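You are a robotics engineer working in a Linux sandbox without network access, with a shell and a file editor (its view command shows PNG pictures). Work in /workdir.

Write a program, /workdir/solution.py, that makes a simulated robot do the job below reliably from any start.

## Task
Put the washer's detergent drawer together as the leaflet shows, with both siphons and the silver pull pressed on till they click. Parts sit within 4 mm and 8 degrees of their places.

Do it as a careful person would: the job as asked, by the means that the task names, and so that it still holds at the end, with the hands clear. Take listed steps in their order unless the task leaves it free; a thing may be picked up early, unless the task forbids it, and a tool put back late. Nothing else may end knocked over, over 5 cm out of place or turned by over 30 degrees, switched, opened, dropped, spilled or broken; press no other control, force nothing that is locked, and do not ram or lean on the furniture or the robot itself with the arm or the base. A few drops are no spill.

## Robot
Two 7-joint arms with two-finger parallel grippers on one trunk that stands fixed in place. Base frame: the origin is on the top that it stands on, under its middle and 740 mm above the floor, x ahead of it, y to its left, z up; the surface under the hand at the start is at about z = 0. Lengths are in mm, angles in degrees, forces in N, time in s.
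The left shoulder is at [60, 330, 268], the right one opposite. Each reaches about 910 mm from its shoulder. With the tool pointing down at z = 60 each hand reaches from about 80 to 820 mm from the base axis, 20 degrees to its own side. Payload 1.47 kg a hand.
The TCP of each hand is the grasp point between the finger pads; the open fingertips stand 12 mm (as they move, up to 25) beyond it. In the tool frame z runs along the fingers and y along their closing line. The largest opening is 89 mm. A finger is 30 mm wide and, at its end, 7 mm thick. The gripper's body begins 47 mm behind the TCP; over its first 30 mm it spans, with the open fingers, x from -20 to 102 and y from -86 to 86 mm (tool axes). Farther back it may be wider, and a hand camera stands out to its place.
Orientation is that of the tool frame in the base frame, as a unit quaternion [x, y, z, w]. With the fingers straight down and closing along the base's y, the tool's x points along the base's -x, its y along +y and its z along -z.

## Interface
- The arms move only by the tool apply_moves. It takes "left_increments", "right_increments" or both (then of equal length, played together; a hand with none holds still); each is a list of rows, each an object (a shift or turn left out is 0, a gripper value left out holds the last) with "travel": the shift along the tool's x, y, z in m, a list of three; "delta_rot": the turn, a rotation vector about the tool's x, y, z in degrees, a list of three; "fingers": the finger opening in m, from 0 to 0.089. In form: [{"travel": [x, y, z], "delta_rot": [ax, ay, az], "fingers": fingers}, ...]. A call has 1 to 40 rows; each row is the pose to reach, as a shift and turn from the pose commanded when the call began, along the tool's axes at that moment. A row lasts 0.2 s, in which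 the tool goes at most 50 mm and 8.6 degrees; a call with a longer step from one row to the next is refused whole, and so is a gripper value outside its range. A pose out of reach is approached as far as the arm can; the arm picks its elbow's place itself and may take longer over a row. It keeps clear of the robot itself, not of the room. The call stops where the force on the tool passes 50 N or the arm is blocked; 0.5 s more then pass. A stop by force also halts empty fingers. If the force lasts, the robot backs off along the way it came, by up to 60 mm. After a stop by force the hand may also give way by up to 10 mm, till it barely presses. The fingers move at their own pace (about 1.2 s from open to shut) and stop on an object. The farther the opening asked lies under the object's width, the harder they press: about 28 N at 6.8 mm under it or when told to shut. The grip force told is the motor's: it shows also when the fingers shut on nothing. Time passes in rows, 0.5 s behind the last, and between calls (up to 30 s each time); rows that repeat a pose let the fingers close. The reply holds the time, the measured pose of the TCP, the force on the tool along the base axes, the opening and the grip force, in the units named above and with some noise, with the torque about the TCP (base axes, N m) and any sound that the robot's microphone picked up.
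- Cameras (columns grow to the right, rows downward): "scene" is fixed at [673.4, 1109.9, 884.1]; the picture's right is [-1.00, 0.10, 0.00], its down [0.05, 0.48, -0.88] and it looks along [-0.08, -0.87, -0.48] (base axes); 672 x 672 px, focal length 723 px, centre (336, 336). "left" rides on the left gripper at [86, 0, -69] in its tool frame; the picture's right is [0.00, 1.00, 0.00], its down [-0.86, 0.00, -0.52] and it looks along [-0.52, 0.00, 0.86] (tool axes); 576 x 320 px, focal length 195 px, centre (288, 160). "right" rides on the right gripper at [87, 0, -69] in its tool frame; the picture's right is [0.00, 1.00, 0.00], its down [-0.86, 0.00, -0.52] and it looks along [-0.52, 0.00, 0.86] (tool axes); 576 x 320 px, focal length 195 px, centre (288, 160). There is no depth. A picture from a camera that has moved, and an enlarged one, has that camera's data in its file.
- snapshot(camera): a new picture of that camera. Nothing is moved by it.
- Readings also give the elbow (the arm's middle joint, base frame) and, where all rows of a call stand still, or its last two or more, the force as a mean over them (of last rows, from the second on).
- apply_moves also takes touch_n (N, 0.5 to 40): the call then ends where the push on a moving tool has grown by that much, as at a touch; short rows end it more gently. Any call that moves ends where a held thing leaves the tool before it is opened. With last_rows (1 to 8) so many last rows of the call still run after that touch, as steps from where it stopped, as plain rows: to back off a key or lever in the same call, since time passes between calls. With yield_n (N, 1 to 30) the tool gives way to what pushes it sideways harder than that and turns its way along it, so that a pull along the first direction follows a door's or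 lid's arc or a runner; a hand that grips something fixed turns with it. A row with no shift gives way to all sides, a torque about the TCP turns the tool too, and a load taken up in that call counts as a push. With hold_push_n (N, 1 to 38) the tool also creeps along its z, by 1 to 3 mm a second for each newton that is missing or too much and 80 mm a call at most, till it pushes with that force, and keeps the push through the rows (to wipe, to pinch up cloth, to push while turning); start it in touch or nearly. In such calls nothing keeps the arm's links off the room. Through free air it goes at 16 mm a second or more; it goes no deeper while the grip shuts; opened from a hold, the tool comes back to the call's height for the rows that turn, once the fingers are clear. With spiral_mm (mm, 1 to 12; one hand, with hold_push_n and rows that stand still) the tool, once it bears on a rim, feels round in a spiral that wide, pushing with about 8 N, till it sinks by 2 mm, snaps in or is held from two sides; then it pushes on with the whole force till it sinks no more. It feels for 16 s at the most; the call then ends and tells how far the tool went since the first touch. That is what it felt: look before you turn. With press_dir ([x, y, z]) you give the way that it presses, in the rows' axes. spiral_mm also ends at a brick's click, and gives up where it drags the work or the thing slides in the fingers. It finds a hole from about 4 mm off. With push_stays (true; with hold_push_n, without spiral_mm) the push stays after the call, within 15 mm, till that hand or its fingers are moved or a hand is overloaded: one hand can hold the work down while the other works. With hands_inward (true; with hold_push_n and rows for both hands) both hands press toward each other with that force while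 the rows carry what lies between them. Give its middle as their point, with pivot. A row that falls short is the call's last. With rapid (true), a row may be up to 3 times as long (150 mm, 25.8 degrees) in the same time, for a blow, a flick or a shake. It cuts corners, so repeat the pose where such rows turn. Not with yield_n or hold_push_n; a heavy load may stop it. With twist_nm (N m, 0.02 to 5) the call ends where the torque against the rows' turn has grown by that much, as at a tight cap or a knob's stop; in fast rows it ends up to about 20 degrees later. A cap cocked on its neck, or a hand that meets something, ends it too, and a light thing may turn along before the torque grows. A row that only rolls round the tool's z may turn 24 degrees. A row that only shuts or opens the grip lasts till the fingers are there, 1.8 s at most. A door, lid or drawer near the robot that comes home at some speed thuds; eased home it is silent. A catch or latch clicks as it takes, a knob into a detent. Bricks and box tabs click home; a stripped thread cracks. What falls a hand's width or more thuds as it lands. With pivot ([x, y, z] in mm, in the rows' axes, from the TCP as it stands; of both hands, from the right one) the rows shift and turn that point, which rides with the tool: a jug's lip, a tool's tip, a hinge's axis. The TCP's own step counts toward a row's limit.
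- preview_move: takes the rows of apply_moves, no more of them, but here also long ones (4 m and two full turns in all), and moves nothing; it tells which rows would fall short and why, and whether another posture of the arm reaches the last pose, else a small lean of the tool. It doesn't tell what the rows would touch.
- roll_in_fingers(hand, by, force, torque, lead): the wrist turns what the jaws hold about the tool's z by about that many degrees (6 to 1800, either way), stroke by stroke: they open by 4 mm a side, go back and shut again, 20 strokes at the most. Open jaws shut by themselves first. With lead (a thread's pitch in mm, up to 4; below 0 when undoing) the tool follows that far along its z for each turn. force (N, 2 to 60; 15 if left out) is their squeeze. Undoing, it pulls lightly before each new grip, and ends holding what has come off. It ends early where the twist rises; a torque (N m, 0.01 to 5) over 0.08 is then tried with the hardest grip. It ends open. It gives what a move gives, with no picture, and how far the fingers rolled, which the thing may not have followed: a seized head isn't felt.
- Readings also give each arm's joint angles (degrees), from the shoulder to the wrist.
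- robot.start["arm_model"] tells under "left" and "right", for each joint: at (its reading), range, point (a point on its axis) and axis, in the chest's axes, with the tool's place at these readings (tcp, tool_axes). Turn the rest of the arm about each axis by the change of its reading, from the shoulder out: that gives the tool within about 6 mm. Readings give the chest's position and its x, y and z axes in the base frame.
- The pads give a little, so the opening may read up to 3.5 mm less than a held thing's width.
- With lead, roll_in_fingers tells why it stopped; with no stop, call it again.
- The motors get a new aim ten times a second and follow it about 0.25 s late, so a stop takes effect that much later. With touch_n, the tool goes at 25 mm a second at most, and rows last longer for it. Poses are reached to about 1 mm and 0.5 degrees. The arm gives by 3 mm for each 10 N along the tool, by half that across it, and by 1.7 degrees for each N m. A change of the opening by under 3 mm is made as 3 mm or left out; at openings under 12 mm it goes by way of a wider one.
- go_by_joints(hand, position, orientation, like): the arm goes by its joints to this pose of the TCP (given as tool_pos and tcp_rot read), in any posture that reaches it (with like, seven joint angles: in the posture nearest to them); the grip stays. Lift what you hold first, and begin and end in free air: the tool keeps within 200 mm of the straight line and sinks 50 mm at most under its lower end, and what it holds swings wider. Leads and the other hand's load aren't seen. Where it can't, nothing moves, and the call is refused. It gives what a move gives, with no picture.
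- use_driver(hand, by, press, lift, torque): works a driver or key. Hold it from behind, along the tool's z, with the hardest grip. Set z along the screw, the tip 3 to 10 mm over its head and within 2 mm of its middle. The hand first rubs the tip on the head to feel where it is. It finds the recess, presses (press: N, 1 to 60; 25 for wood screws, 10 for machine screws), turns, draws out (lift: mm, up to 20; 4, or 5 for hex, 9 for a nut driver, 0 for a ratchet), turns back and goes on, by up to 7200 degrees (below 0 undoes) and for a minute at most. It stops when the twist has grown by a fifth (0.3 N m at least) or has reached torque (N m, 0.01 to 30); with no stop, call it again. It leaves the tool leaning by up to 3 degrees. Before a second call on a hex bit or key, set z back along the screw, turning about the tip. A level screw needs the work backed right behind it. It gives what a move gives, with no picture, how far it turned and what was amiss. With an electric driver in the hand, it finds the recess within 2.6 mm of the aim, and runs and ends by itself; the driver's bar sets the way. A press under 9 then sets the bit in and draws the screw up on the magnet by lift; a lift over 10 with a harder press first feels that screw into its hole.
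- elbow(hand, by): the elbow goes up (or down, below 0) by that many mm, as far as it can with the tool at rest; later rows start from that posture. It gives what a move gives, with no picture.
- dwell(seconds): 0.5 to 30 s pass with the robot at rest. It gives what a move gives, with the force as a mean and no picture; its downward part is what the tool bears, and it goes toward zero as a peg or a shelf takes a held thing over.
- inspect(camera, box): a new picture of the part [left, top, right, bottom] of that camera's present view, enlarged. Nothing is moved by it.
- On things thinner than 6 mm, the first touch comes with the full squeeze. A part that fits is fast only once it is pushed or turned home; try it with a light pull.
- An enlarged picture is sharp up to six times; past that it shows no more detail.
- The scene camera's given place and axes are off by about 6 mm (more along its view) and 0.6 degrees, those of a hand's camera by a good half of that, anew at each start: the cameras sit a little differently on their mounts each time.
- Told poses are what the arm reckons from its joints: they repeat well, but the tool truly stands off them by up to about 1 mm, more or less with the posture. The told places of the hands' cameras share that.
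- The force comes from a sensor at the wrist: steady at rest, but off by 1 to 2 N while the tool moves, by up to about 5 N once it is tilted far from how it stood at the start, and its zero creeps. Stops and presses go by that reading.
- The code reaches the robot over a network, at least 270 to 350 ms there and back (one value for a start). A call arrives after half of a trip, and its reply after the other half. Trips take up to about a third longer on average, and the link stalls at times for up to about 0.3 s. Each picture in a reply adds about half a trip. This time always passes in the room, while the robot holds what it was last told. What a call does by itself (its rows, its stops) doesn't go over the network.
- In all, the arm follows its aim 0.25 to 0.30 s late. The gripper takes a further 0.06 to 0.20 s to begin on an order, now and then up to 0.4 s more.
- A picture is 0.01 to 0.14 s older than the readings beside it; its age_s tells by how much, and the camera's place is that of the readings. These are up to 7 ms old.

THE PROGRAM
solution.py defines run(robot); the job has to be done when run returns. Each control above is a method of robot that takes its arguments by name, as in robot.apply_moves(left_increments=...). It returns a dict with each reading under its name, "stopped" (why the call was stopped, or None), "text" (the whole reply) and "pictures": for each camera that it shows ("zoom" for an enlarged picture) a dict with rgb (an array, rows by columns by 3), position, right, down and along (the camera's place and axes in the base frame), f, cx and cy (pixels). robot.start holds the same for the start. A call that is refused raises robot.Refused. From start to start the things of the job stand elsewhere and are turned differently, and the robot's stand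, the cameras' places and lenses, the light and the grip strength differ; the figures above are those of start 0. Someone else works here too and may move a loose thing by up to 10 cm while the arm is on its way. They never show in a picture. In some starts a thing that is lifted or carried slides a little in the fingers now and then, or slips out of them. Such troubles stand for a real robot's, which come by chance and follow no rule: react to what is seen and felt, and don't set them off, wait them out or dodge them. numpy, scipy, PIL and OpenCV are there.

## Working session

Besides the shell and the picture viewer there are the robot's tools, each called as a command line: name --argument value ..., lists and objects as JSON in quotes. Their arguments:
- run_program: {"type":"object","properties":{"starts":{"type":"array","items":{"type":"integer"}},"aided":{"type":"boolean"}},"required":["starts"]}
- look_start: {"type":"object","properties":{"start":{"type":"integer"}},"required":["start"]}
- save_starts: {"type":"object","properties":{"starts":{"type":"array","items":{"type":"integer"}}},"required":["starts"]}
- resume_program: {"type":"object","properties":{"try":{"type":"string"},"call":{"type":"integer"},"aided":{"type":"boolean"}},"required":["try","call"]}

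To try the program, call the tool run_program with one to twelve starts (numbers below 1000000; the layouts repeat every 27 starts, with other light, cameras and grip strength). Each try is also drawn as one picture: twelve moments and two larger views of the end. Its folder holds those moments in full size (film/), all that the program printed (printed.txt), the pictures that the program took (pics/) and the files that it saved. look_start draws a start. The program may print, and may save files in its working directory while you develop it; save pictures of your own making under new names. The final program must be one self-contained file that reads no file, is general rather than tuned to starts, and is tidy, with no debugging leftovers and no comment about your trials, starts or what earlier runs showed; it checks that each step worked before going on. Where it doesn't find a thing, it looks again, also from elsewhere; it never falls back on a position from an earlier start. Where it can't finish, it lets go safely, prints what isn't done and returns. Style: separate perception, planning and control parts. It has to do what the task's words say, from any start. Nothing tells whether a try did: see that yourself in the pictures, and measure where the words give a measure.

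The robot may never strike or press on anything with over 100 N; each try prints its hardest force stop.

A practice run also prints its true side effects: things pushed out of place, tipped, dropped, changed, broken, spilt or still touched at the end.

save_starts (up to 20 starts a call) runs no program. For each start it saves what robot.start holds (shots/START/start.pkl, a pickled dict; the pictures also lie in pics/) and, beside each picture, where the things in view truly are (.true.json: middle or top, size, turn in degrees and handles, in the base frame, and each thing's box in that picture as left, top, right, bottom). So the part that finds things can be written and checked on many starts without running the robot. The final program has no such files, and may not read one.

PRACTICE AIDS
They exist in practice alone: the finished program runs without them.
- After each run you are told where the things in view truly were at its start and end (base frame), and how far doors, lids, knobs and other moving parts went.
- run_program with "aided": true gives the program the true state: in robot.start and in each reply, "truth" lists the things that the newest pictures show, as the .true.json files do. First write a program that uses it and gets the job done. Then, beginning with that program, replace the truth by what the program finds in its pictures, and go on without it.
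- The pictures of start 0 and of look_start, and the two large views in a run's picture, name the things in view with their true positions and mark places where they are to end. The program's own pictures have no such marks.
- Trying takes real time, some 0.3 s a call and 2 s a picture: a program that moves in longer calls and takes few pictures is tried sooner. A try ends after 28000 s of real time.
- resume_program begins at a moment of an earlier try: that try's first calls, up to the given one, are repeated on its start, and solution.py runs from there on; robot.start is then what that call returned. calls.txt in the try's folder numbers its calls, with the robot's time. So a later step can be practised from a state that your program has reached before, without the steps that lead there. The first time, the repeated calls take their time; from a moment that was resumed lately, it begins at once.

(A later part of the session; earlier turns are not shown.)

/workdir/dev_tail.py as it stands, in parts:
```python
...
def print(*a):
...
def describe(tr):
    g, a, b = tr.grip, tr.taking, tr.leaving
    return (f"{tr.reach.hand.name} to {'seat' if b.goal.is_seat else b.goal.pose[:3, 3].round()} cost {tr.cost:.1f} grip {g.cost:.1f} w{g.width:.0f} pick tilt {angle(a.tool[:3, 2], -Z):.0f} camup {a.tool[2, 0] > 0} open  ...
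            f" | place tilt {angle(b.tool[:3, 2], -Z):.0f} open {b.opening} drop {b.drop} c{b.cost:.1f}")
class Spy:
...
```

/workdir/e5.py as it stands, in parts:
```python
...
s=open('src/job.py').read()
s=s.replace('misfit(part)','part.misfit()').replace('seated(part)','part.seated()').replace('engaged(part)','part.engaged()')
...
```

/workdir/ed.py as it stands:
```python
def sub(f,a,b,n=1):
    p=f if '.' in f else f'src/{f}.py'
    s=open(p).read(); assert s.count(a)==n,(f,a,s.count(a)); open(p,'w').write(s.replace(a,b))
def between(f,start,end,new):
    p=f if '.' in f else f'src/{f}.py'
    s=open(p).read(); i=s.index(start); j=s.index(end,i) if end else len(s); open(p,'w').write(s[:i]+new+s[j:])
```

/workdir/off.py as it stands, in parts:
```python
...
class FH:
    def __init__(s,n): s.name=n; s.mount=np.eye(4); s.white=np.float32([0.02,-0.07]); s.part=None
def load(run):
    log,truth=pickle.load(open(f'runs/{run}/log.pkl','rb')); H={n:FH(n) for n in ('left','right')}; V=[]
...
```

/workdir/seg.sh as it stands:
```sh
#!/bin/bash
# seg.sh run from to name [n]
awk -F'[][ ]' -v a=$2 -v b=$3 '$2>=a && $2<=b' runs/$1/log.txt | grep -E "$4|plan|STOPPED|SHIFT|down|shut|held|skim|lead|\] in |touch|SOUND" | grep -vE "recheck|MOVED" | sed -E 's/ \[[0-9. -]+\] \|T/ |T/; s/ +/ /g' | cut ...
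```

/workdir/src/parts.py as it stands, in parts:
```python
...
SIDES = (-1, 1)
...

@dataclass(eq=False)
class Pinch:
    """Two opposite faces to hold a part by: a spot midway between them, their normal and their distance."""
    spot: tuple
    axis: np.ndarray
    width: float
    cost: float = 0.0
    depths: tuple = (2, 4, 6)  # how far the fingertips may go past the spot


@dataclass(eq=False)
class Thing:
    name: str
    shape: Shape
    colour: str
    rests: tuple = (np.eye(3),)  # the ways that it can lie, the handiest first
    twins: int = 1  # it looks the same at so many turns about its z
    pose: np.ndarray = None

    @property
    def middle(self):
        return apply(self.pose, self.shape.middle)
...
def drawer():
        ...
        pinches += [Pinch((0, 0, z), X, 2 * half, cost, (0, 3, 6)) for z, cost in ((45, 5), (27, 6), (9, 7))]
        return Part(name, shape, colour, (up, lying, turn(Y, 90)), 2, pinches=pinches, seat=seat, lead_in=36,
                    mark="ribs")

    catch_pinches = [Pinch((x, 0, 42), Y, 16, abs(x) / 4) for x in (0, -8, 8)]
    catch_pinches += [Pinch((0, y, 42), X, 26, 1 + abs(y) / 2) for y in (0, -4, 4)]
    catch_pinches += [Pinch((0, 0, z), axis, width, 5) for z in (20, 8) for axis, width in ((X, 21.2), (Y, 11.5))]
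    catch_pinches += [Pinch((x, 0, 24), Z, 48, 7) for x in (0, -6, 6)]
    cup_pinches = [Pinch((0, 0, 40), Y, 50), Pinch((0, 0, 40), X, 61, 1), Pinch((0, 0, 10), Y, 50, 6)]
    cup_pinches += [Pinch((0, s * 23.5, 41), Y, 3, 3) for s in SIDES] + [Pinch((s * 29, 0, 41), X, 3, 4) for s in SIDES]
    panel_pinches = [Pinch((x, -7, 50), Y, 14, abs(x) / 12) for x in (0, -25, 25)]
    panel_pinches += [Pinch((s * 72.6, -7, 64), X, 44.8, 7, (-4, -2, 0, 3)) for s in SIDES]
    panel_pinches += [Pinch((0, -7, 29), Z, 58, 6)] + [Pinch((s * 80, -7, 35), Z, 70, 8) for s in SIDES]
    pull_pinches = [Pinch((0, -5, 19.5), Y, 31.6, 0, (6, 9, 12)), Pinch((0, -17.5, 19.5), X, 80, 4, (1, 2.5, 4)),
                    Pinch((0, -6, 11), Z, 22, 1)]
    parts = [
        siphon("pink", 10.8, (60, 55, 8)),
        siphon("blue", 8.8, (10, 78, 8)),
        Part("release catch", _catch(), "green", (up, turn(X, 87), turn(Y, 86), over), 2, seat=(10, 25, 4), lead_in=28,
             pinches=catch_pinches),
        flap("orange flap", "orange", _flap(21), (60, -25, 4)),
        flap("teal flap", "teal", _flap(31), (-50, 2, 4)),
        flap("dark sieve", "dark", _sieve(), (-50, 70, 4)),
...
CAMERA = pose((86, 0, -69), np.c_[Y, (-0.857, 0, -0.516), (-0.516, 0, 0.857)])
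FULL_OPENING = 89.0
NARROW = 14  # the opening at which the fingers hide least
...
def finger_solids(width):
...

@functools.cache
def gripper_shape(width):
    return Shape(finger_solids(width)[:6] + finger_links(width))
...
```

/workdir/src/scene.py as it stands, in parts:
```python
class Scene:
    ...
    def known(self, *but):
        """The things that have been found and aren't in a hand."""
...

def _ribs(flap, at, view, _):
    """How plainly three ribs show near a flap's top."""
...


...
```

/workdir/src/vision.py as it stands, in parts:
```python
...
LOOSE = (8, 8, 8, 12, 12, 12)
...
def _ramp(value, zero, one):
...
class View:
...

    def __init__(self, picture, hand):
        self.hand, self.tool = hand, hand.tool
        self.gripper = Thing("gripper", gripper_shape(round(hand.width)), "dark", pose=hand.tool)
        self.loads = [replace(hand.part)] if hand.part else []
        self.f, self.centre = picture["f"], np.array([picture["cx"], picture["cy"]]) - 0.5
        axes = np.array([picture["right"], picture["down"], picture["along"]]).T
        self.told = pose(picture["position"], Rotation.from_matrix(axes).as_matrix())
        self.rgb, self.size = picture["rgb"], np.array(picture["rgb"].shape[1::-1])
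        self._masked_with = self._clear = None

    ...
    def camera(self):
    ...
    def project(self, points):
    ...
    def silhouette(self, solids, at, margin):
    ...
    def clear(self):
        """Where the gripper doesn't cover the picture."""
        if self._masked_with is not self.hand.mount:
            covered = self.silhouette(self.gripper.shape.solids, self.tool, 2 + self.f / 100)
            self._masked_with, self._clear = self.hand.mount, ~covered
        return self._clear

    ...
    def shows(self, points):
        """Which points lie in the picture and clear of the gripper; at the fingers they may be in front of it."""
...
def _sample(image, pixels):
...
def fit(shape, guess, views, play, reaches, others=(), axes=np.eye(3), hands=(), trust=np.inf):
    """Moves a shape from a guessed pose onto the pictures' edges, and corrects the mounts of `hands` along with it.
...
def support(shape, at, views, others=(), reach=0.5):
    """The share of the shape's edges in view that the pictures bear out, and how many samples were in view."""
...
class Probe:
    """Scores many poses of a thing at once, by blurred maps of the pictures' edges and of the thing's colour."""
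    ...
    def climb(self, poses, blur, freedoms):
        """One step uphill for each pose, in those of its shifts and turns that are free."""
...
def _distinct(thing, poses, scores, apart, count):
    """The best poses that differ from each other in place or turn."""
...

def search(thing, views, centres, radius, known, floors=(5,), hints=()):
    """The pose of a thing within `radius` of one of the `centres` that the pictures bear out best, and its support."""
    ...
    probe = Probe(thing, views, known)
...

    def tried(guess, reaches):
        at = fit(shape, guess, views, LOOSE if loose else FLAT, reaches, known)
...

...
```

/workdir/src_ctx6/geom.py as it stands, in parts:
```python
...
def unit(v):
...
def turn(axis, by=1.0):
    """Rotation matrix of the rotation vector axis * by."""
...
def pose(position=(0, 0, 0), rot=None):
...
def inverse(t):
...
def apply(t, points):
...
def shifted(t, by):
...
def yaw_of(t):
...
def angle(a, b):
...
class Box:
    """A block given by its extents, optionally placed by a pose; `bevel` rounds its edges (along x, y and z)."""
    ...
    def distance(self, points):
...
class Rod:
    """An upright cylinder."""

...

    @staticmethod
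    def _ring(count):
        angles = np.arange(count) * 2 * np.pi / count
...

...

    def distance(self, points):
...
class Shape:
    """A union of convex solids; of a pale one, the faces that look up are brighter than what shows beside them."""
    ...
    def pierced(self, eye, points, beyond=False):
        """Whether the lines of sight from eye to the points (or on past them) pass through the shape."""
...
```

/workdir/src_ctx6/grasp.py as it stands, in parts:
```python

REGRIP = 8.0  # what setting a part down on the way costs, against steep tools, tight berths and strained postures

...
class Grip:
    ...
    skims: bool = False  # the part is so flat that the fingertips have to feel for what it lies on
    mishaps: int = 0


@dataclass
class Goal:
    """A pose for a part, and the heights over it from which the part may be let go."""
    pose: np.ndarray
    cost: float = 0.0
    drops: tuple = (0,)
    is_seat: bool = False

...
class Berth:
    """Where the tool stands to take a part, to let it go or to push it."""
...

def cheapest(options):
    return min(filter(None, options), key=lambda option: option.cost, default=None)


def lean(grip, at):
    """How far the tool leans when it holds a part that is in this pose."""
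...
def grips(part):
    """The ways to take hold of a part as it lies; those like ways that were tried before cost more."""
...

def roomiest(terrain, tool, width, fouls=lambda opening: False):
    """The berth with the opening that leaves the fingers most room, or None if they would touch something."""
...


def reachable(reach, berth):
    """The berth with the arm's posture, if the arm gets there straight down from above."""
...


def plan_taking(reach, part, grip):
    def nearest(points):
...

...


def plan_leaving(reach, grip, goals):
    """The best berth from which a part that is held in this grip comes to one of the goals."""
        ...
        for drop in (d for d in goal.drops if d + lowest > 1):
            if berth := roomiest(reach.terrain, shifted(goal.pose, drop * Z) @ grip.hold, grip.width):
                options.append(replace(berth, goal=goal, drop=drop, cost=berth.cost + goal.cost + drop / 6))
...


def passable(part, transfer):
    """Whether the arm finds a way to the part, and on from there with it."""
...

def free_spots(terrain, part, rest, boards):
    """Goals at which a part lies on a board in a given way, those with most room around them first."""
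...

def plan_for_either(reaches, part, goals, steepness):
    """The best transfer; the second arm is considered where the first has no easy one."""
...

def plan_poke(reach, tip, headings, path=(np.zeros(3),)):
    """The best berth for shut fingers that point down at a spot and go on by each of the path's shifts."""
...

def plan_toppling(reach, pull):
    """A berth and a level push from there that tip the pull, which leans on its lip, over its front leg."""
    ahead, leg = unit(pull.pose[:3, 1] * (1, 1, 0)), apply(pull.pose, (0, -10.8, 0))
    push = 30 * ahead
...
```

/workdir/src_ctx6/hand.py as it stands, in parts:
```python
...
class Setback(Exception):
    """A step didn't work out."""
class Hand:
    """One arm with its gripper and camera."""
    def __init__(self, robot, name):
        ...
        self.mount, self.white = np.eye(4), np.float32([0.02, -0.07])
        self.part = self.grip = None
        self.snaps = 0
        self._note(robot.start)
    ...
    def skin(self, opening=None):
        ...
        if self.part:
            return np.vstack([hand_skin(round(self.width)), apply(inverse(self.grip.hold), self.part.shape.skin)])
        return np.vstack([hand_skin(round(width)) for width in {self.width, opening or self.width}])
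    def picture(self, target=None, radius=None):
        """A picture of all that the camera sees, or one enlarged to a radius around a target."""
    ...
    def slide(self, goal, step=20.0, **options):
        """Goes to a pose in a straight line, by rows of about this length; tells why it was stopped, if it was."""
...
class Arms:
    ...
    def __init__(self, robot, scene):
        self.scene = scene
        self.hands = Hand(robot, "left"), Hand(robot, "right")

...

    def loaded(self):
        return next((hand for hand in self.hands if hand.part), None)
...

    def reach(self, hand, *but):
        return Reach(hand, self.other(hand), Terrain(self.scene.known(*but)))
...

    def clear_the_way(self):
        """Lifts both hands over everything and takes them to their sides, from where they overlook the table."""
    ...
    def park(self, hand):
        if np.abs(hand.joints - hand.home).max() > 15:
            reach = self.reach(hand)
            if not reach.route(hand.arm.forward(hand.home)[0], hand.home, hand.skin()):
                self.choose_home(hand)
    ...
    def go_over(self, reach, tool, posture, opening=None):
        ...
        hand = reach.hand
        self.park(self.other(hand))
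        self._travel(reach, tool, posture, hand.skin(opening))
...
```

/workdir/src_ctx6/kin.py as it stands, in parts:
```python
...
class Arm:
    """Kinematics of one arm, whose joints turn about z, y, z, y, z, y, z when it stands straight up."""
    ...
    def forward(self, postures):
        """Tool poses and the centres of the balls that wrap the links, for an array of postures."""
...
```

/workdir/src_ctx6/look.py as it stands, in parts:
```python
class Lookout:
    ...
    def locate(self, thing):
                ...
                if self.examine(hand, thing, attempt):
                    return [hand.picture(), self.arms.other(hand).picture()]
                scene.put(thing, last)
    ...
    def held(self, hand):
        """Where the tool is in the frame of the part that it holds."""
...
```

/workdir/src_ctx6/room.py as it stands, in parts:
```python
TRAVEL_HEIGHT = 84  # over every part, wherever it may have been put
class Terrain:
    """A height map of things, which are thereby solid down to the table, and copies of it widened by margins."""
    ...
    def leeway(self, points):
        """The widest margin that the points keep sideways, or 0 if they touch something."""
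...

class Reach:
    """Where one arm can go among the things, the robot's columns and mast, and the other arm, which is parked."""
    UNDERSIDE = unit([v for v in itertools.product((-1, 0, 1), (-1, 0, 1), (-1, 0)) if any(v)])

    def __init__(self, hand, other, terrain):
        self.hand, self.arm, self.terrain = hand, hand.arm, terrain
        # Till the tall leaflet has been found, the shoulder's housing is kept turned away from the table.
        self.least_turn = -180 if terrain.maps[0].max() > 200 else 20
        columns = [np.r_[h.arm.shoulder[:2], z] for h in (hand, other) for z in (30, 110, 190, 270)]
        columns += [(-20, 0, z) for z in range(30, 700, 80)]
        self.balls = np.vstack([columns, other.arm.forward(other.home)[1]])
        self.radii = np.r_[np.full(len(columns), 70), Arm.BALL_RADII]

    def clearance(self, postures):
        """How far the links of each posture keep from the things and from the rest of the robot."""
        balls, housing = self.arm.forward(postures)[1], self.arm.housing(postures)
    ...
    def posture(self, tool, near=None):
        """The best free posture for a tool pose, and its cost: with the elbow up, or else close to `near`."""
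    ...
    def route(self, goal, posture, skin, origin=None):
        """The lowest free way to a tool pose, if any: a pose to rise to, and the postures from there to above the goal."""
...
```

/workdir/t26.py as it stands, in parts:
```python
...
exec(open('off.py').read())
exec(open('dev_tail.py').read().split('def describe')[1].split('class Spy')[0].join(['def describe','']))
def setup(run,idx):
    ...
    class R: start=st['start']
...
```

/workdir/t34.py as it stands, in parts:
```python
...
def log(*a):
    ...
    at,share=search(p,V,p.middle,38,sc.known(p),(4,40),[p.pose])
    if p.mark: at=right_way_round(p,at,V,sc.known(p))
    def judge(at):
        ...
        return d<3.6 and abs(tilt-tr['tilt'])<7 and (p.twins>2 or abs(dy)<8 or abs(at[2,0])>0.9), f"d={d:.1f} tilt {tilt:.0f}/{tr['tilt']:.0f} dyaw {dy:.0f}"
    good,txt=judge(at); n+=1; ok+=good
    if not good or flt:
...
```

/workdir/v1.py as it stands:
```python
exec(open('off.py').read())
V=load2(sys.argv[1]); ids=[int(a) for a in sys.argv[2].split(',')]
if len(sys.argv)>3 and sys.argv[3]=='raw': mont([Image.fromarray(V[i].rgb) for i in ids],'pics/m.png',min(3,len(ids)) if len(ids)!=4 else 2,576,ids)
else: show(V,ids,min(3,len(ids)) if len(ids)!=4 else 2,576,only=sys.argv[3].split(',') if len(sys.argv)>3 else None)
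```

```bash
cd /workdir && exec 2>&1; export OMP_NUM_THREADS=1 OPENBLAS_NUM_THREADS=1; python - <<'EOF'
exec(open('ed.py').read())
between('vision',"def search(","    def tried(guess, reaches):",'''def _candidates(probe, cells, ways, blur, freedoms, count):
    """The poses that the probe rates best, starting from each way of lying on each cell."""
    thing, shape, starts = probe.thing, probe.thing.shape, []
    for way in ways:
        sweep = 360 / thing.twins if abs(way[2, 2]) > 0.99 else 360
        lift = ((shape.middle - shape.skin) @ way[2]).max()
        for yaw in np.arange(0, sweep, np.degrees(1.4 * blur / shape.radius)):
            poses = np.tile(pose(rot=turn(Z, yaw) @ way), (len(cells), 1, 1))
            poses[:, :3, 3] = cells + lift * Z - poses[0, :3, :3] @ shape.middle
            starts.append(poses)
    starts = np.concatenate(starts)
    poses = _distinct(thing, starts, probe.scores(starts, blur), 2.2 * blur, 24 + 2 * count)
    for shrink, spare in ((1, 4), (0.7, 2.2), (0.5, 1), (0.35, 0.4), (0.22, 0)):
        for _ in range(3):
            poses, scores = probe.climb(poses, shrink * blur, freedoms)
        poses = _distinct(thing, poses, scores + 0.7 * probe.scores(poses, blur), blur, int(count + max(count, 8) * spare))
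    return list(poses)


def search(thing, views, centres, radius, known, floors=(5,), hints=()):
    """The pose of a thing within `radius` of one of the `centres` that the pictures bear out best, and its support."""
    shape, loose = thing.shape, isinstance(thing, Part)
    carried, probe = loose and bool(thing.tried), Probe(thing, views, known)
    blur = float(np.clip(shape.radius / 7, 4, 14))
    centres = np.atleast_2d(centres)[:, :2]
    spans = [np.arange(along.min() - radius, along.max() + radius + 1, 1.4 * blur) for along in centres.T]
    cells = np.stack(np.meshgrid(*spans, floors), -1).reshape(-1, 3)
    cells = cells[np.linalg.norm(cells[:, None, :2] - centres, axis=2).min(axis=1) <= radius]
    cells[:, 0] = np.maximum(cells[:, 0], 100)  # in front of the robot
    interest = probe.interest(cells + shape.middle[2] * Z)
    cells = cells[np.argsort(-interest)[:min(2500, max(1, (interest >= 0.4 * interest.max()).sum()))]]
    poses = _candidates(probe, cells, thing.rests, blur, range(6) if loose else (0, 1, 5), 10 if loose else 5)
    if carried and radius < 50:  # it may have fallen: each way of lying, and of leaning on something, gets its chance
        for rest in thing.rests:
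            poses += _candidates(probe, cells, [rest], blur, (0, 1, 2, 5), 3)
            poses += _candidates(probe, cells, [turn(axis, 30) @ rest for axis in (X, -X, Y, -Y)], blur, range(6), 2)

''')
between('scene',"def _ribs(",None,'''def _in_sight(view, points, others):
    seen = view.shows(points)
    for other in others:
        seen &= ~other.shape.pierced(apply(inverse(other.pose), view.camera[:3, 3]), apply(inverse(other.pose), points))
    return seen


def _ribs(flap, at, view, others):
    """How plainly three ribs show near a flap's top."""
    heights, face = np.arange(42.5, 51.5, 0.25), 2.2 * np.sign(apply(inverse(at), view.camera[:3, 3])[1])
    points = apply(at, [(x, face, z) for z in heights for x in range(-9, 10, 3)])
    tones = _sample(view.tones, view.project(points).reshape(len(heights), -1, 2)).mean(axis=(1, 2))
    waves = (np.gradient(tones) * np.exp(2j * np.pi * heights / 3)).reshape(3, -1).sum(axis=1)
    return 12 * max((waves * np.exp(-1j * np.angle(waves.sum()))).real.min(), 0) * _in_sight(view, points, others).all()


def _rim(cup, at, view, others):
    """How much brighter than its inside the cup's rim shows, beyond what the rounded edges of its bottom do."""
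    around = turn(Z, np.arange(0, 360, 10)[:, None]) @ X
    square = around / np.abs(around).max(axis=1, keepdims=True)
    rim, inside = (apply(at, square * (29 - inset, 23.5 - inset, 0) + cup.high[2] * Z) for inset in (0, 4))
    seen = _in_sight(view, rim, others) & (unit(view.camera[:3, 3] - rim) @ at[:3, 2] > 0.3)
    rim, inside = _sample(view.tones, view.project(np.stack([rim, inside]))).mean(axis=2)
    return 5 * ((rim - inside - 0.22) * seen).mean()


def _hooks(panel, at, view, others):
    """How many more of the panel's edges the picture bears out than it would by chance."""
    share, count = support(panel, at, [view], others)
    return (share - 0.3) * count / 15


def right_way_round(part, at, views, others):
    """Of the poses that share a part's outline, the one that shows its mark best; and whether that is beyond doubt."""
    plainness, pivot, axis, spins = {"ribs": (_ribs, part.shape.middle, Y, [180]), "hooks": (_hooks, -7 * Y, Z, [180]),
                                     "rim": (_rim, part.shape.middle, X, [90, 180, 270])}[part.mark]
    guesses = [at @ pose(pivot, turn(axis, spin)) @ pose(-pivot) for spin in spins]
    ways = [at] + [fit(part.shape, guess, views, LOOSE, (1, 0.7, 0.5), others) for guess in guesses]
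    scores = np.array([sum(plainness(part.shape, way, view, others) for view in views) + 0.3 * way[2, 2] for way in ways])
    log("mark", part.name, scores)  # dev
    return ways[scores.argmax()], (scores > scores.max() - 1).sum() == 1
''')
sub('t34.py',"at=right_way_round(p,at,V,sc.known(p))","at,sure=right_way_round(p,at,V,sc.known(p))")
sub('t34.py',"    good,txt=judge(at);","    if p.mark and not sure: low.append('?'+p.name[:4])\n    good,txt=judge(at); txt+=f' sure {sure}' if p.mark else '';")
EOF
(python t34.py 0 > o1.txt 2>&1 & python t34.py 1 > o2.txt 2>&1; wait); cat o1.txt o2.txt
```

```text
40 of 40 121s low ?oran ?oran ?oran ?teal ?dark ?gel  silver0.51 ?teal ?gel 
start10 199 dark sieve BAD d=8.9 tilt 89/3 dyaw 81 sure True share 0.26 rank 1.38 | true None | false 1.38 0.26
start7 410 silver pull BAD d=2.2 tilt 71/180 dyaw 180 share 0.84 rank 2.08 | true #5 1.89 0.67 | false 2.08 0.84
40 of 42 129s low ?oran ?oran ?teal ?gel  silver0.54 ?dark ?teal ?teal ?teal
```

```bash
cd /workdir && for r in runs/017* runs/018*; do echo -n "${r:5}: "; awk '/CHECKPOINT/{n=$5" "$6} /\] plan /{ s=$0; sub(/.*plan /,"",s); c=s; sub(/.*cost /,"",c); sub(/ .*/,"",c); t=s; sub(/.*pick tilt /,"",t); sub(/ .*/,"",t); u=s; sub(/.*place tilt /,"",u); sub(/ .*/,"",u); if (c+0>8.5) printf "%s%s %s(%s/%s) ", substr(n,1,4), (s ~ /to seat/ ? "" : "*"), c, t, u}' $r/log.txt; echo; done; ./seg.sh 019_start24 640 830 "pull" 200 | grep -E "find|plan|PRINT|SHIFT|STOP" | head -24
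```

```text
017_start0: pink 11.9(19/67) blue* 27.7(5/5) blue 12.8(57/30) 
017_start13: pink 11.8(19/68) blue 11.5(34/53) blue 11.9(35/53) rele* 21.8(19/68) 
017_start17: pink 10.8(21/60) blue 22.1(29/60) 
017_start2: pink 11.0(18/68) blue 12.8(26/60) rele* 32.7(4/3) rele 19.1(57/30) silv* 32.0(2/0) silv* 19.9(45/45) silv 10.9(16/13) 
017_start20: pink 13.0(20/67) blue* 31.4(16/15) blue 11.7(27/60) dark 9.0(30/30) silv* 26.5(10/15) silv* 26.0(10/15) silv* 26.0(10/15) silv* 26.0(10/15) silv* 26.1(10/15) silv* 26.1(10/15) silv* 26.1(10/15) silv* 26.0(10/15) silv* 25.9(10/15) silv* 26.1(10/15) silv* 26.0(10/15) silv* 26.1(10/15) silv* 26.0(10/15) silv* 26.1(10/15) 
017_start25: pink* 30.0(2/18) pink 18.6(31/60) blue 14.3(27/60) 
017_start6: pink 12.0(28/60) blue 11.3(19/67) 
017_start9: pink* 24.2(3/3) pink 11.8(20/67) blue 11.5(41/45) rele* 23.0(21/68) 
018_start13: pink 13.6(34/52) blue 12.5(35/52) rele* 33.6(4/3) rele* 22.3(20/68) 
018_start17: pink 10.7(29/52) blue 23.5(23/67) silv 15.4(5/21) 
018_start19: pink 19.7(30/60) blue 16.6(19/68) silv* 31.7(0/0) silv* 19.5(36/53) silv 10.3(7/7) silv* 21.7(33/52) silv* 18.8(21/45) 
018_start20: pink 12.0(35/53) blue* 36.1(15/16) blue* 35.1(15/15) blue* 38.8(10/11) blue* 36.4(15/17) blue* 38.1(15/16) blue* 41.7(13/14) blue 26.4(24/67) 
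018_start24: 
018_start6: pink 11.1(27/60) blue 11.0(26/60) silv* 32.7(5/0) silv* 20.2(39/53) 
018_start8: pink 11.8(20/68) blue 14.4(20/68) rele* 30.6(3/3) rele 16.8(42/45) 
018_start9: pink* 23.3(20/68) blue 11.9(41/45) rele 16.5(19/67) oran 20.5(31/60) 
[662 v230 1190s] plan left to seat cost 19.2 grip 11.8 w45 pick tilt 38 camup False open 61 c1.6 | place tilt 53 open 61 drop 0 c2.7
[737 v255 1327s] find silver pull 38 0.81 |T d=[1. 0.3 1.5] tilt 56/55 dyaw -0.6
[752 v260 1355s] find silver pull 38 0.77 |T d=[0.5 0.2 1. ] tilt 26/26 dyaw -0.2
[754 v262 1355s] plan right to seat cost 12.5 grip 6.0 w80 pick tilt 11 camup False open 89 c3.4 | place tilt 14 open 89 drop 0 c2.2
[761 v263 1377s] PRINT The silver pull: the fingers missed it.
[771 v266 1396s] find silver pull 38 0.83 |T d=[0.2 0.4 1.3] tilt 56/55 dyaw 0.1
[788 v271 1429s] find silver pull 38 0.81 |T d=[ 0.7 -0.1 0.2] tilt 27/26 dyaw -0.0
[790 v273 1429s] plan right to seat cost 12.4 grip 5.9 w80 pick tilt 4 camup False open 89 c2.2 | place tilt 21 open 89 drop 0 c2.3
[796 v274 1450s] SHIFT panel board [545.00 -313.00 11.00] [544.00 -302.00 11.00]
[798 v274 1453s] PRINT The silver pull: the fingers missed it.
[808 v277 1471s] find silver pull 38 0.54 |T d=[0.4 0.2 1.1] tilt 56/55 dyaw -0.0
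[813 v280 1479s] find silver pull 170 0.52 |T d=[ 0.2 -0.2 0.9] tilt 57/55 dyaw -0.1
[819 v283 1491s] find silver pull 38 0.51 |T d=[ 0.7 -0.3 1.2] tilt 57/55 dyaw 0.0
```

```bash
cd /workdir && exec 2>&1; export OMP_NUM_THREADS=1 OPENBLAS_NUM_THREADS=1; python - <<'EOF'
exec(open('ed.py').read())
# ---- parts
between('parts',"@functools.cache\ndef hand_skin",None,'''def hand_solids(width):
    """The gripper, its camera and the wrist, in the tool frame."""
    return finger_solids(width) + [
        Box((-23, 31), (-55, 55), (-150, -45)), Box((-62, -23), (-21, 21), (-129, -76)),
        Box((69, 116), (-19, 19), (-104, -60)), Box((31, 90), (-15, 15), (-128, -84)), Rod(0, 0, 48, (-260, -140))]


@functools.cache
def hand_shape(width):
    return Shape(hand_solids(width))


@functools.cache
def hand_skin(width, tips_only=False):
    solids = hand_solids(width)
    return np.vstack([solid.skin(4.0 if k < 4 else 10.0) for k, solid in enumerate(solids[:4] if tips_only else solids)])
''')
sub('parts','''    cup_pinches = [Pinch((0, 0, 40), Y, 50), Pinch((0, 0, 40), X, 61, 1), Pinch((0, 0, 10), Y, 50, 6)]
''','''    cup_pinches = [Pinch((0, 0, z), axis, width, cost + 4 * (z < 40)) for z in (40, 12)
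                   for axis, width, cost in ((Y, 50, 0), (X, 61, 1))]
''')
sub('parts','''    pull_pinches = [Pinch((0, -5, 19.5), Y, 31.6, 0, (6, 9, 12)), Pinch((0, -17.5, 19.5), X, 80, 4, (1, 2.5, 4)),
                    Pinch((0, -6, 11), Z, 22, 1)]
''','''    pull_pinches = [Pinch((0, -5, 19.5), Y, 31.6, 0, (6, 9, 12)), Pinch((0, -17.5, 19.5), X, 80, 12, (1, 2.5, 4))]
    for x in (0, -32, 32):
        pull_pinches += [Pinch((x, y, 11), Z, 22, cost + abs(x) / 32) for y, cost in ((-6, 1), (7, 3))]
        pull_pinches += [Pinch((x, 0, 5), Y, 21.6, 2 + abs(x) / 32)]
''')
sub('parts',"panel_pinches += [Pinch((0, -7, 29), Z, 58, 6)] + [Pinch((s * 80, -7, 35), Z, 70, 8) for s in SIDES]",
 "panel_pinches += [Pinch((x, -7, 29), Z, 58, 6 + abs(x) / 12) for x in (0, -25, 25)]\n    panel_pinches += [Pinch((s * 72, -7, 35), Z, 70, 12) for s in SIDES]")
# ---- vision
sub('vision','''    def __init__(self, picture, hand):
        self.hand, self.tool = hand, hand.tool
''','''    def __init__(self, picture, hand):
        self.hand, self.tool, self.other_arm = hand, hand.tool, []
''')
sub('vision','''        self.loads = [replace(hand.part)] if hand.part else []
''','''        self.loads = [replace(hand.part)] if hand.part else []
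        if other := hand.other:
            self.loads.append(Thing("other hand", hand_shape(round(other.width)), "dark", pose=other.tool))
            self.other_arm = [Box(*np.add.outer(ball, (-55, 55))) for ball in other.arm.forward(other.joints)[1][:9]]
''')
sub('vision','''        """Where the gripper doesn't cover the picture."""''','''        """Where neither the gripper nor the other arm covers the picture."""''')
sub('vision','''            self._masked_with, self._clear = self.hand.mount, ~covered
''','''            covered |= self.silhouette(self.other_arm, np.eye(4), 0)
            self._masked_with, self._clear = self.hand.mount, ~covered
''')
sub('off.py',"s.part=None\n","s.part=None; s.other=None\n")
# ---- room
between('room',"class Reach:","    def clearance(",'''class Reach:
    """Where one arm can go among the things, the robot's columns and mast, and the other arm in a given posture."""
    UNDERSIDE = unit([v for v in itertools.product((-1, 0, 1), (-1, 0, 1), (-1, 0)) if any(v)])

    def __init__(self, hand, terrain, beside):
        self.hand, self.arm, self.terrain, other = hand, hand.arm, terrain, hand.other.arm
        # Till the tall leaflet has been found, the shoulder's housing is kept turned away from the table.
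        self.least_turn = -180 if terrain.maps[0].max() > 200 else 20
        columns = [np.r_[arm.shoulder[:2], z] for arm in (self.arm, other) for z in (30, 110, 190, 270)]
        columns += [(-20, 0, z) for z in range(30, 700, 80)]
        tool, balls = other.forward(beside)
        self.balls = np.vstack([columns, balls, apply(tool, [CAMERA[:3, 3], 10 * Z])])
        self.radii = np.r_[np.full(len(columns), 70), Arm.BALL_RADII, 45, 60]

''')
# ---- grasp
sub('grasp',"REGRIP = 8.0  # what setting a part down on the way costs, against steep tools, tight berths and strained postures",
 "HANDOVER = 7.0  # what passing a part to the other hand costs, against steep tools, tight berths and strained postures")
between('grasp',"@dataclass\nclass Transfer","def cheapest",'''@dataclass
class Transfer:
    """How an arm takes a part, and where it leaves it unless it passes it to the other hand."""
    reach: Reach
    grip: Grip
    taking: Berth
    leaving: Berth
    cost: float


@dataclass
class Meeting:
    """Where one hand holds a part out, and where the other waits to take it in a new grip."""
    giving: Berth
    waiting: Berth
    grip: Grip
    stand_off: float
    cost: float


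''')
sub('grasp','''    mishaps: int = 0

''','''    mishaps: int = 0

    @property
    def kind(self):
        return self.hold[:3, :3].round(2).tobytes(), self.width

    def opening(self, play):
        return round(np.clip(self.width + 2 * play, NARROW, FULL_OPENING))

''')
between('grasp',"def roomiest(","def reachable(",'''def fits(part, grip, opening):
    """Whether the fingers go round the part at this opening, and shut on the faces that they are meant for."""
    def nearest(points):
        points = apply(grip.hold, points)
        near = np.linalg.norm(points - part.shape.middle, axis=1) < part.shape.radius + 9
        return part.shape.distance(points[near]).min()

    return nearest(hand_skin(round(grip.width + 3), True)) > 0.8 and nearest(hand_skin(opening)) >= 1.5


def roomiest(terrain, at, grip, suits=lambda opening: True):
    """The berth at a part's pose with the opening that leaves the fingers most room, or None if there is no room."""
    options, tool = [], at @ grip.hold
    for play in (8, 5, 3):
        opening = grip.opening(play)
        skin = np.vstack([hand_skin(opening), hand_skin(round(grip.width), True)])
        room = min(play, terrain.leeway(apply(tool, skin)))
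        if room and suits(opening):
            options.append(Berth(tool, opening, 6 / room))
            if room == play:
                break
    return cheapest(options)


''')
between('grasp',"def plan_taking(","def plan_leaving(",'''def takings(reach, part, rating):
    """The grips in which an arm can take a part as it lies, with their berths, in the order of a rating."""
    found = collections.Counter()
    for grip in sorted((grip for grip in grips(part) if rating(grip) < np.inf), key=rating):
        if found[grip.kind] < 3:
            berth = roomiest(reach.terrain, part.pose, grip, functools.partial(fits, part, grip))
            if berth := berth and reachable(reach, berth):
                found[grip.kind] += 1
                yield grip, berth


''')
sub('grasp',"roomiest(reach.terrain, shifted(goal.pose, drop * Z) @ grip.hold, grip.width)","roomiest(reach.terrain, shifted(goal.pose, drop * Z), grip)")
between('grasp',"def passable(","def free_spots(",'''def loaded_skin(part, grip):
    return np.vstack([hand_skin(round(grip.width)), apply(inverse(grip.hold), part.shape.skin)])


def seats(part):
    """The goals at which a part is fitted."""
    drops = tuple(range(0, max(int(part.lead_in) - 9, 1), 4))
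    return [Goal(part.base.pose @ pose(part.seat, turn(Z, spin)), 0, drops, True)
            for spin in np.linspace(0, 360, part.twins, endpoint=False)]


def awkwardness(part, grip):
    """What it costs to fit a part in this grip, with a leaning tool or a camera that sees it at a grazing angle."""
    tilt, steepness = lean(grip, np.eye(4)), 30 if part.twins > 2 or part.pose[2, 2] < 0.5 else 15
    grazing = _ramp(unit(apply(grip.hold, CAMERA[:3, 3]))[2], 0.65, 0.3)
    return grip.cost + (tilt / steepness) ** 2 + 2 * grazing if tilt < 70 else np.inf


def plan_fitting(reach, part):
    """The best way for one arm to take a part straight to its seat."""
    found, rating = [], functools.partial(awkwardness, part)
    for count, (grip, taking) in enumerate(takings(reach, part, rating)):
        if count > (30 if found else 90) or (found and rating(grip) + 2 > cheapest(found).cost):
            break
        if leaving := plan_leaving(reach, grip, seats(part)):
            found.append(Transfer(reach, grip, taking, leaving, rating(grip) + taking.cost + leaving.cost))
    for transfer in sorted(found, key=lambda t: t.cost)[:4]:
        taking, leaving = transfer.taking, transfer.leaving
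        if (reach.route(taking.tool, taking.posture, hand_skin(taking.opening))
                and reach.route(leaving.tool, leaving.posture, loaded_skin(part, transfer.grip),
                                (taking.tool, taking.posture))):
            return transfer
    return None


def apart(first, second):
    """Whether two hands keep clear of each other in these grips on one part, shut or a little open."""
    between = inverse(first.hold) @ second.hold
    return between[2, 2] < 0.4 and all(
        hand_shape(first.opening(a)).distance(apply(between, hand_skin(second.opening(b), tips_only))).min() > 4
        for a, b, tips_only in ((0, 0, True), (0, 6, False), (6, 0, False)))


def second_grips(part, held, rests, rating):
    """Grips for a second hand on a part that is held, with the tool upright in one of the part's ways of lying."""
    options = [grip for rest in rests for grip in grips(replace(part, pose=pose(rot=rest), tried=[]))
               if not grip.skims and lean(grip, pose(rot=rest)) < 25]
    found = collections.Counter()
    for grip in sorted(options, key=rating)[:900]:
        if found[grip.kind] < 1 and apart(held, grip) and fits(part, grip, grip.opening(6)):
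            found[grip.kind] += 1
            yield replace(grip, cost=rating(grip))


def seat_grips(reach, part, held):
    """The grips in which an arm can take a part over from the other hand and fit it."""
    rating = functools.partial(awkwardness, replace(part, pose=np.eye(4)))
    for grip in itertools.islice(second_grips(part, held, part.rests[:1], rating), 12):
        if leaving := plan_leaving(reach, grip, seats(part)):
            yield replace(grip, cost=grip.cost + leaving.cost)


def meeting_poses(giver, part, held, grip):
    """Poses in the air between the arms for a part that two hands hold, with each tool pointing inward and down."""
    first, second, options = held.hold[:3, 2], grip.hold[:3, 2], []
    skins = np.vstack([apply(g.hold, hand_skin(g.opening(6))[::5]) for g in (held, grip)]) - part.shape.middle
    inward = -np.sign(giver.arm.shoulder[1]) * Y
    across = Rotation.align_vectors(inward, first - second)[0].as_matrix()
    for roll, slant, yaw in itertools.product(range(0, 360, 20), (0, -25, 25), (0, -25, 25)):
        rot = turn(Z, yaw) @ turn(X, slant) @ turn(Y, roll) @ across
        tools = np.stack([first, second]) @ rot.T
        for x, y, extra in itertools.product((450, 380, 520), (0, -130, 130), (0, 70)) if tools[:, 2].max() < 0.1 else ():
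            middle = np.array([x, y, TRAVEL_HEIGHT + 15 + extra - (skins @ rot[2]).min()])
            strain = (abs(slant) + abs(yaw)) / 50 + np.linalg.norm(middle - (450, 0, 100)) / 100 + tools[:, 2].sum()
            options.append((strain, pose(middle - rot @ part.shape.middle, rot)))
    return [at for _, at in sorted(options, key=lambda option: option[0])]


def plan_meeting(giver, taker, part, held, grip, origin):
    """The best place for the arms to meet, with ways to it that are free."""
    stand_off, found = max(110, part.shape.radius + 45), []
    for at in meeting_poses(giver, part, held, grip)[:500]:
        tools = at @ held.hold, at @ grip.hold
        (offer, strain), (take, stretch) = giver.posture(tools[0]), taker.posture(tools[1])
        if np.isfinite(strain + stretch) and giver.posture(tools[0] @ pose(-stand_off * Z), offer)[1] < 2.5:
            waiting, beside = tools[1] @ pose(-stand_off * Z), Reach(taker.hand, taker.terrain, offer)
            wait, shift = beside.posture(waiting, take)
            if (shift < 2.5 and giver.route(tools[0], offer, loaded_skin(part, held), origin)
                    and beside.route(waiting, wait, hand_skin(grip.opening(6)))):
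                found.append(Meeting(Berth(tools[0], held.opening(6), strain, posture=offer),
                                     Berth(waiting, grip.opening(6), stretch, posture=wait),
                                     grip, stand_off, HANDOVER + grip.cost + (strain + stretch) / 2))
        if len(found) == 5:
            break
    return cheapest(found)


def plan_handover(giver, taker, part, held, origin=None, back=True):
    """A meeting after which the other hand can fit the part or, if it may go `back`, return it in a better grip."""
    options = sorted(itertools.islice(seat_grips(taker, part, held), 4), key=lambda grip: grip.cost)
    if back:
        others = itertools.islice(second_grips(part, held, part.rests, lambda grip: grip.cost), 20)
        returns = (replace(grip, cost=grip.cost + HANDOVER) for grip in others if any(seat_grips(giver, part, grip)))
        options = itertools.chain(options, itertools.islice(returns, 4))
    return next(filter(None, (plan_meeting(giver, taker, part, held, grip, origin) for grip in options)), None)


def plan_passing(giver, taker, part, back):
    """A good way for one arm to take a part and pass it to the other."""
    options = itertools.islice(takings(giver, part, lambda grip: grip.cost), 45)
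    for grip, taking in sorted(options, key=lambda option: option[0].cost + option[1].cost)[:3 if back else 45]:
        if giver.route(taking.tool, taking.posture, hand_skin(taking.opening)):
            if meeting := plan_handover(giver, taker, part, grip, (taking.tool, taking.posture), back):
                return Transfer(giver, grip, taking, None, grip.cost + taking.cost + meeting.cost)
    return None


def plan_transfer(reaches, part):
    """The best way to begin with a part; the second arm, and passing it between both, count where the first is awkward."""
    first, second = reaches
    best = plan_fitting(first, part)
    if not best or best.cost > 6:
        other = plan_fitting(second, part)
        best = cheapest([best, other and replace(other, cost=other.cost + 2)])
    for back in (False, True):
        if not best or best.cost > (2 + 2 * back) * HANDOVER:
            best = cheapest([best, plan_passing(first, second, part, back), plan_passing(second, first, part, back)])
    return best


''')
between('grasp',"def plan_for_either(","def plan_poke(","")
between('grasp',"\n\ndef plan_toppling(",None,"")
# ---- hand
sub('hand',"        self.part = self.grip = None\n        self.snaps = 0","        self.other = self.part = self.grip = None\n        self.snaps = 0")
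sub('hand',"            return np.vstack([hand_skin(round(self.width)), apply(inverse(self.grip.hold), self.part.shape.skin)])","            return loaded_skin(self.part, self.grip)")
between('hand',"        self.hands = Hand(","    def loaded(",'''        self.hands = left, right = Hand(robot, "left"), Hand(robot, "right")
        left.other, right.other = right, left

''')
between('hand',"    def reach(self, hand","    def clear_the_way",'''    def reach(self, hand, parked=True):
        """Where a hand can go once the other is parked, or with the other where it is now."""
        return Reach(hand, Terrain(self.scene.known()), hand.other.home if parked else hand.other.joints)

    def reaches(self, first, part):
        """Where either hand can go for a part."""
        terrain = Terrain(self.scene.known(part))
        return [Reach(hand, terrain, hand.other.home) for hand in (first, first.other)]

''')
sub('hand',"            reach = self.reach(hand)\n            if not reach.route(hand.arm","            reach = self.reach(hand, parked=False)\n            if not reach.route(hand.arm")
sub('hand',"self.park(self.other(hand))","self.park(hand.other)")
sub('hand','''    @staticmethod
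    def _travel(''','''    def go_beside(self, hand, berth):
        """Takes an empty hand to a berth in the air beside the other, which stays where it is."""
        self._travel(self.reach(hand, parked=False), berth.tool, berth.posture, hand.skin(berth.opening))
        if reason := hand.slide(berth.tool, opening=berth.opening):
            raise Setback(f"the approach was {reason}")

    @staticmethod
    def _travel(''')
sub('look',"self.arms.other(hand).picture()","hand.other.picture()")
sub('dev_tail.py',"    g, a, b = tr.grip, tr.taking, tr.leaving\n","""    g, a, b = tr.grip, tr.taking, tr.leaving
    if not b: return f"{tr.reach.hand.name} PASS cost {tr.cost:.1f} grip {g.cost:.1f} w{g.width:.0f} pick tilt {angle(a.tool[:3, 2], -Z):.0f} open {a.opening} c{a.cost:.1f} skims {g.skims}"
""")
EOF
cat > t38.py <<'EOF'
"""plans for the parts that lie awkwardly in the normal layouts"""
exec(open('t26.py').read().split("if __name__")[0])
for a in sys.argv[1:]:
    run,idxs=a.split(':')
    for idx in map(int,idxs.split(',')):
        sc,A=setup(run,idx); p=sc.parts[idx]; t0=time.time(); R=A.reaches(A.nearest(p.middle),p); tr=plan_transfer(R,p); t1=time.time()
        print(run[9:],p.name,f'tilt {angle(p.pose[:3,2],Z):.0f} {t1-t0:.0f}s',tr and describe(tr)[:95],flush=True)
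        if tr and not tr.leaving:
            g,t=(R if R[0] is tr.reach else R[::-1]); m=plan_handover(g,t,p,tr.grip,(tr.taking.tool,tr.taking.posture))
            print('     meet',f'{time.time()-t1:.0f}s',m.giving.tool[:3,3].round(),m.giving.tool[:3,2].round(1),m.waiting.tool[:3,2].round(1),f'cost {m.cost:.1f} w{m.grip.width} lean {lean(m.grip,np.eye(4)):.0f} {m.giving.cost:.1f} {m.waiting.cost:.1f}',flush=True)
EOF
(python t38.py 017_start2:0,1,2,9 017_start17:1,9 018_start19:0,9 > o1.txt 2>&1 & python t38.py 018_start20:0,1,9 017_start25:0 018_start13:2 019_start24:9 > o2.txt 2>&1; wait); cat o1.txt o2.txt
```

```text
2 pink siphon tilt 86 2s left to seat cost 11.0 grip 1.7 w25 pick tilt 26 camup False open 41 c1.5 | place tilt 60 open 
2 blue siphon tilt 86 2s left to seat cost 12.2 grip 3.0 w21 pick tilt 26 camup False open 37 c1.5 | place tilt 60 open 
2 release catch tilt 87 17s left PASS cost 20.0 grip 6.3 w21 pick tilt 3 open 37 c1.5 skims False
     meet 1s [458.  17. 133.] [-0.5 -0.7 -0.5] [-0.5  0.7 -0.5] cost 12.3 w16 lean 0 1.3 1.0
2 silver pull tilt 65 3s right PASS cost 26.0 grip 8.4 w22 pick tilt 39 open 28 c4.3 skims False
     meet 1s [443. -43. 145.] [-0.2  0.9 -0.3] [-0.2 -0.4 -0.9] cost 13.3 w31.6 lean 0 1.5 1.3
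17 blue siphon tilt 87 4s left PASS cost 12.9 grip 2.0 w18 pick tilt 3 open 34 c1.4 skims False
     meet 1s [451.  23. 128.] [-0.3 -0.7 -0.6] [-0.3  0.7 -0.6] cost 9.4 w21.200000000000003 lean 0 1.1 0.9
17 silver pull tilt 57 4s right PASS cost 27.4 grip 8.7 w22 pick tilt 33 open 32 c4.6 skims False
     meet 1s [419. -25. 205.] [ 0.2  0.7 -0.7] [ 0.2 -0.7 -0.7] cost 14.1 w31.6 lean 0 2.2 2.3
19 pink siphon tilt 85 8s left PASS cost 15.2 grip 2.0 w22 pick tilt 3 open 38 c2.0 skims False
     meet 1s [451.  22. 133.] [-0.5 -0.7 -0.5] [-0.5  0.7 -0.5] cost 11.2 w25.200000000000003 lean 8 1.3 1.0
19 silver pull tilt 90 34s right PASS cost 21.4 grip 2.2 w22 pick tilt 16 open 32 c2.4 skims False
     meet 2s [492. -16. 132.] [ 0.2  0.7 -0.7] [ 0.2 -0.7 -0.7] cost 16.8 w31.6 lean 23 1.9 1.5
20 pink siphon tilt 88 2s right to seat cost 12.6 grip 1.5 w25 pick tilt 21 camup False open 41 c2.1 | place tilt 67 open
20 blue siphon tilt 86 25s right PASS cost 19.7 grip 6.7 w18 pick tilt 15 open 28 c2.2 skims False
     meet 1s [455. -21. 133.] [-0.4  0.7 -0.6] [-0.4 -0.7 -0.6] cost 10.8 w21.200000000000003 lean 8 1.1 2.5
20 silver pull tilt 7 74s right PASS cost 25.7 grip 3.0 w32 pick tilt 55 open 48 c4.9 skims False
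     meet 2s [533. -13. 140.] [-0.4  0.8 -0.4] [-0.4 -0.8 -0.4] cost 17.8 w22 lean 90 1.2 1.5
25 pink siphon tilt 103 59s None
13 release catch tilt 168 63s right PASS cost 24.3 grip 4.9 w16 pick tilt 9 open 32 c4.0 skims False
     meet 1s [430.  -0. 161.] [0.1 1.  0. ] [ 0.1 -1.   0. ] cost 15.4 w16 lean 0 2.3 2.0
24 silver pull tilt 54 4s None
```

```bash
cd /workdir && exec 2>&1; export OMP_NUM_THREADS=1 OPENBLAS_NUM_THREADS=1; cat > t39.py <<'EOF'
exec(open('t26.py').read().split("if __name__")[0])
sc,A=setup('019_start24',9); p=sc.parts[9]; R=A.reaches(A.nearest(p.middle),p)
b=p.board; print(p.middle, apply(inverse(b.pose),p.middle), yaw_of(p.pose)-yaw_of(b.pose), yaw_of(p.pose), apply(p.pose,p.shape.skin)[:,2].min(), p.pose[2,:3])
C=collections.Counter()
for g in grips(p):
    f=any(fits(p,g,g.opening(k)) for k in (8,5,3)); r=roomiest(R[0].terrain,p.pose,g); 
    C[g.width,f,bool(r),bool(r and f and reachable(R[0],r))]+=1
for k in sorted(C): print(k,C[k])
EOF
python t39.py; python v1.py 019_start24 255,260,262,271 pull
```

```text
[ 540.01 -444.94   11.27] [-125.65    9.06   11.03] -89.20902339800521 2.8524689559800187 -0.17815975620910862 [0.01 0.81 0.58]
(22, False, False, False) 36
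(22, True, False, False) 2664
(80, False, False, False) 400
(80, False, True, False) 112
(80, True, False, False) 32
```

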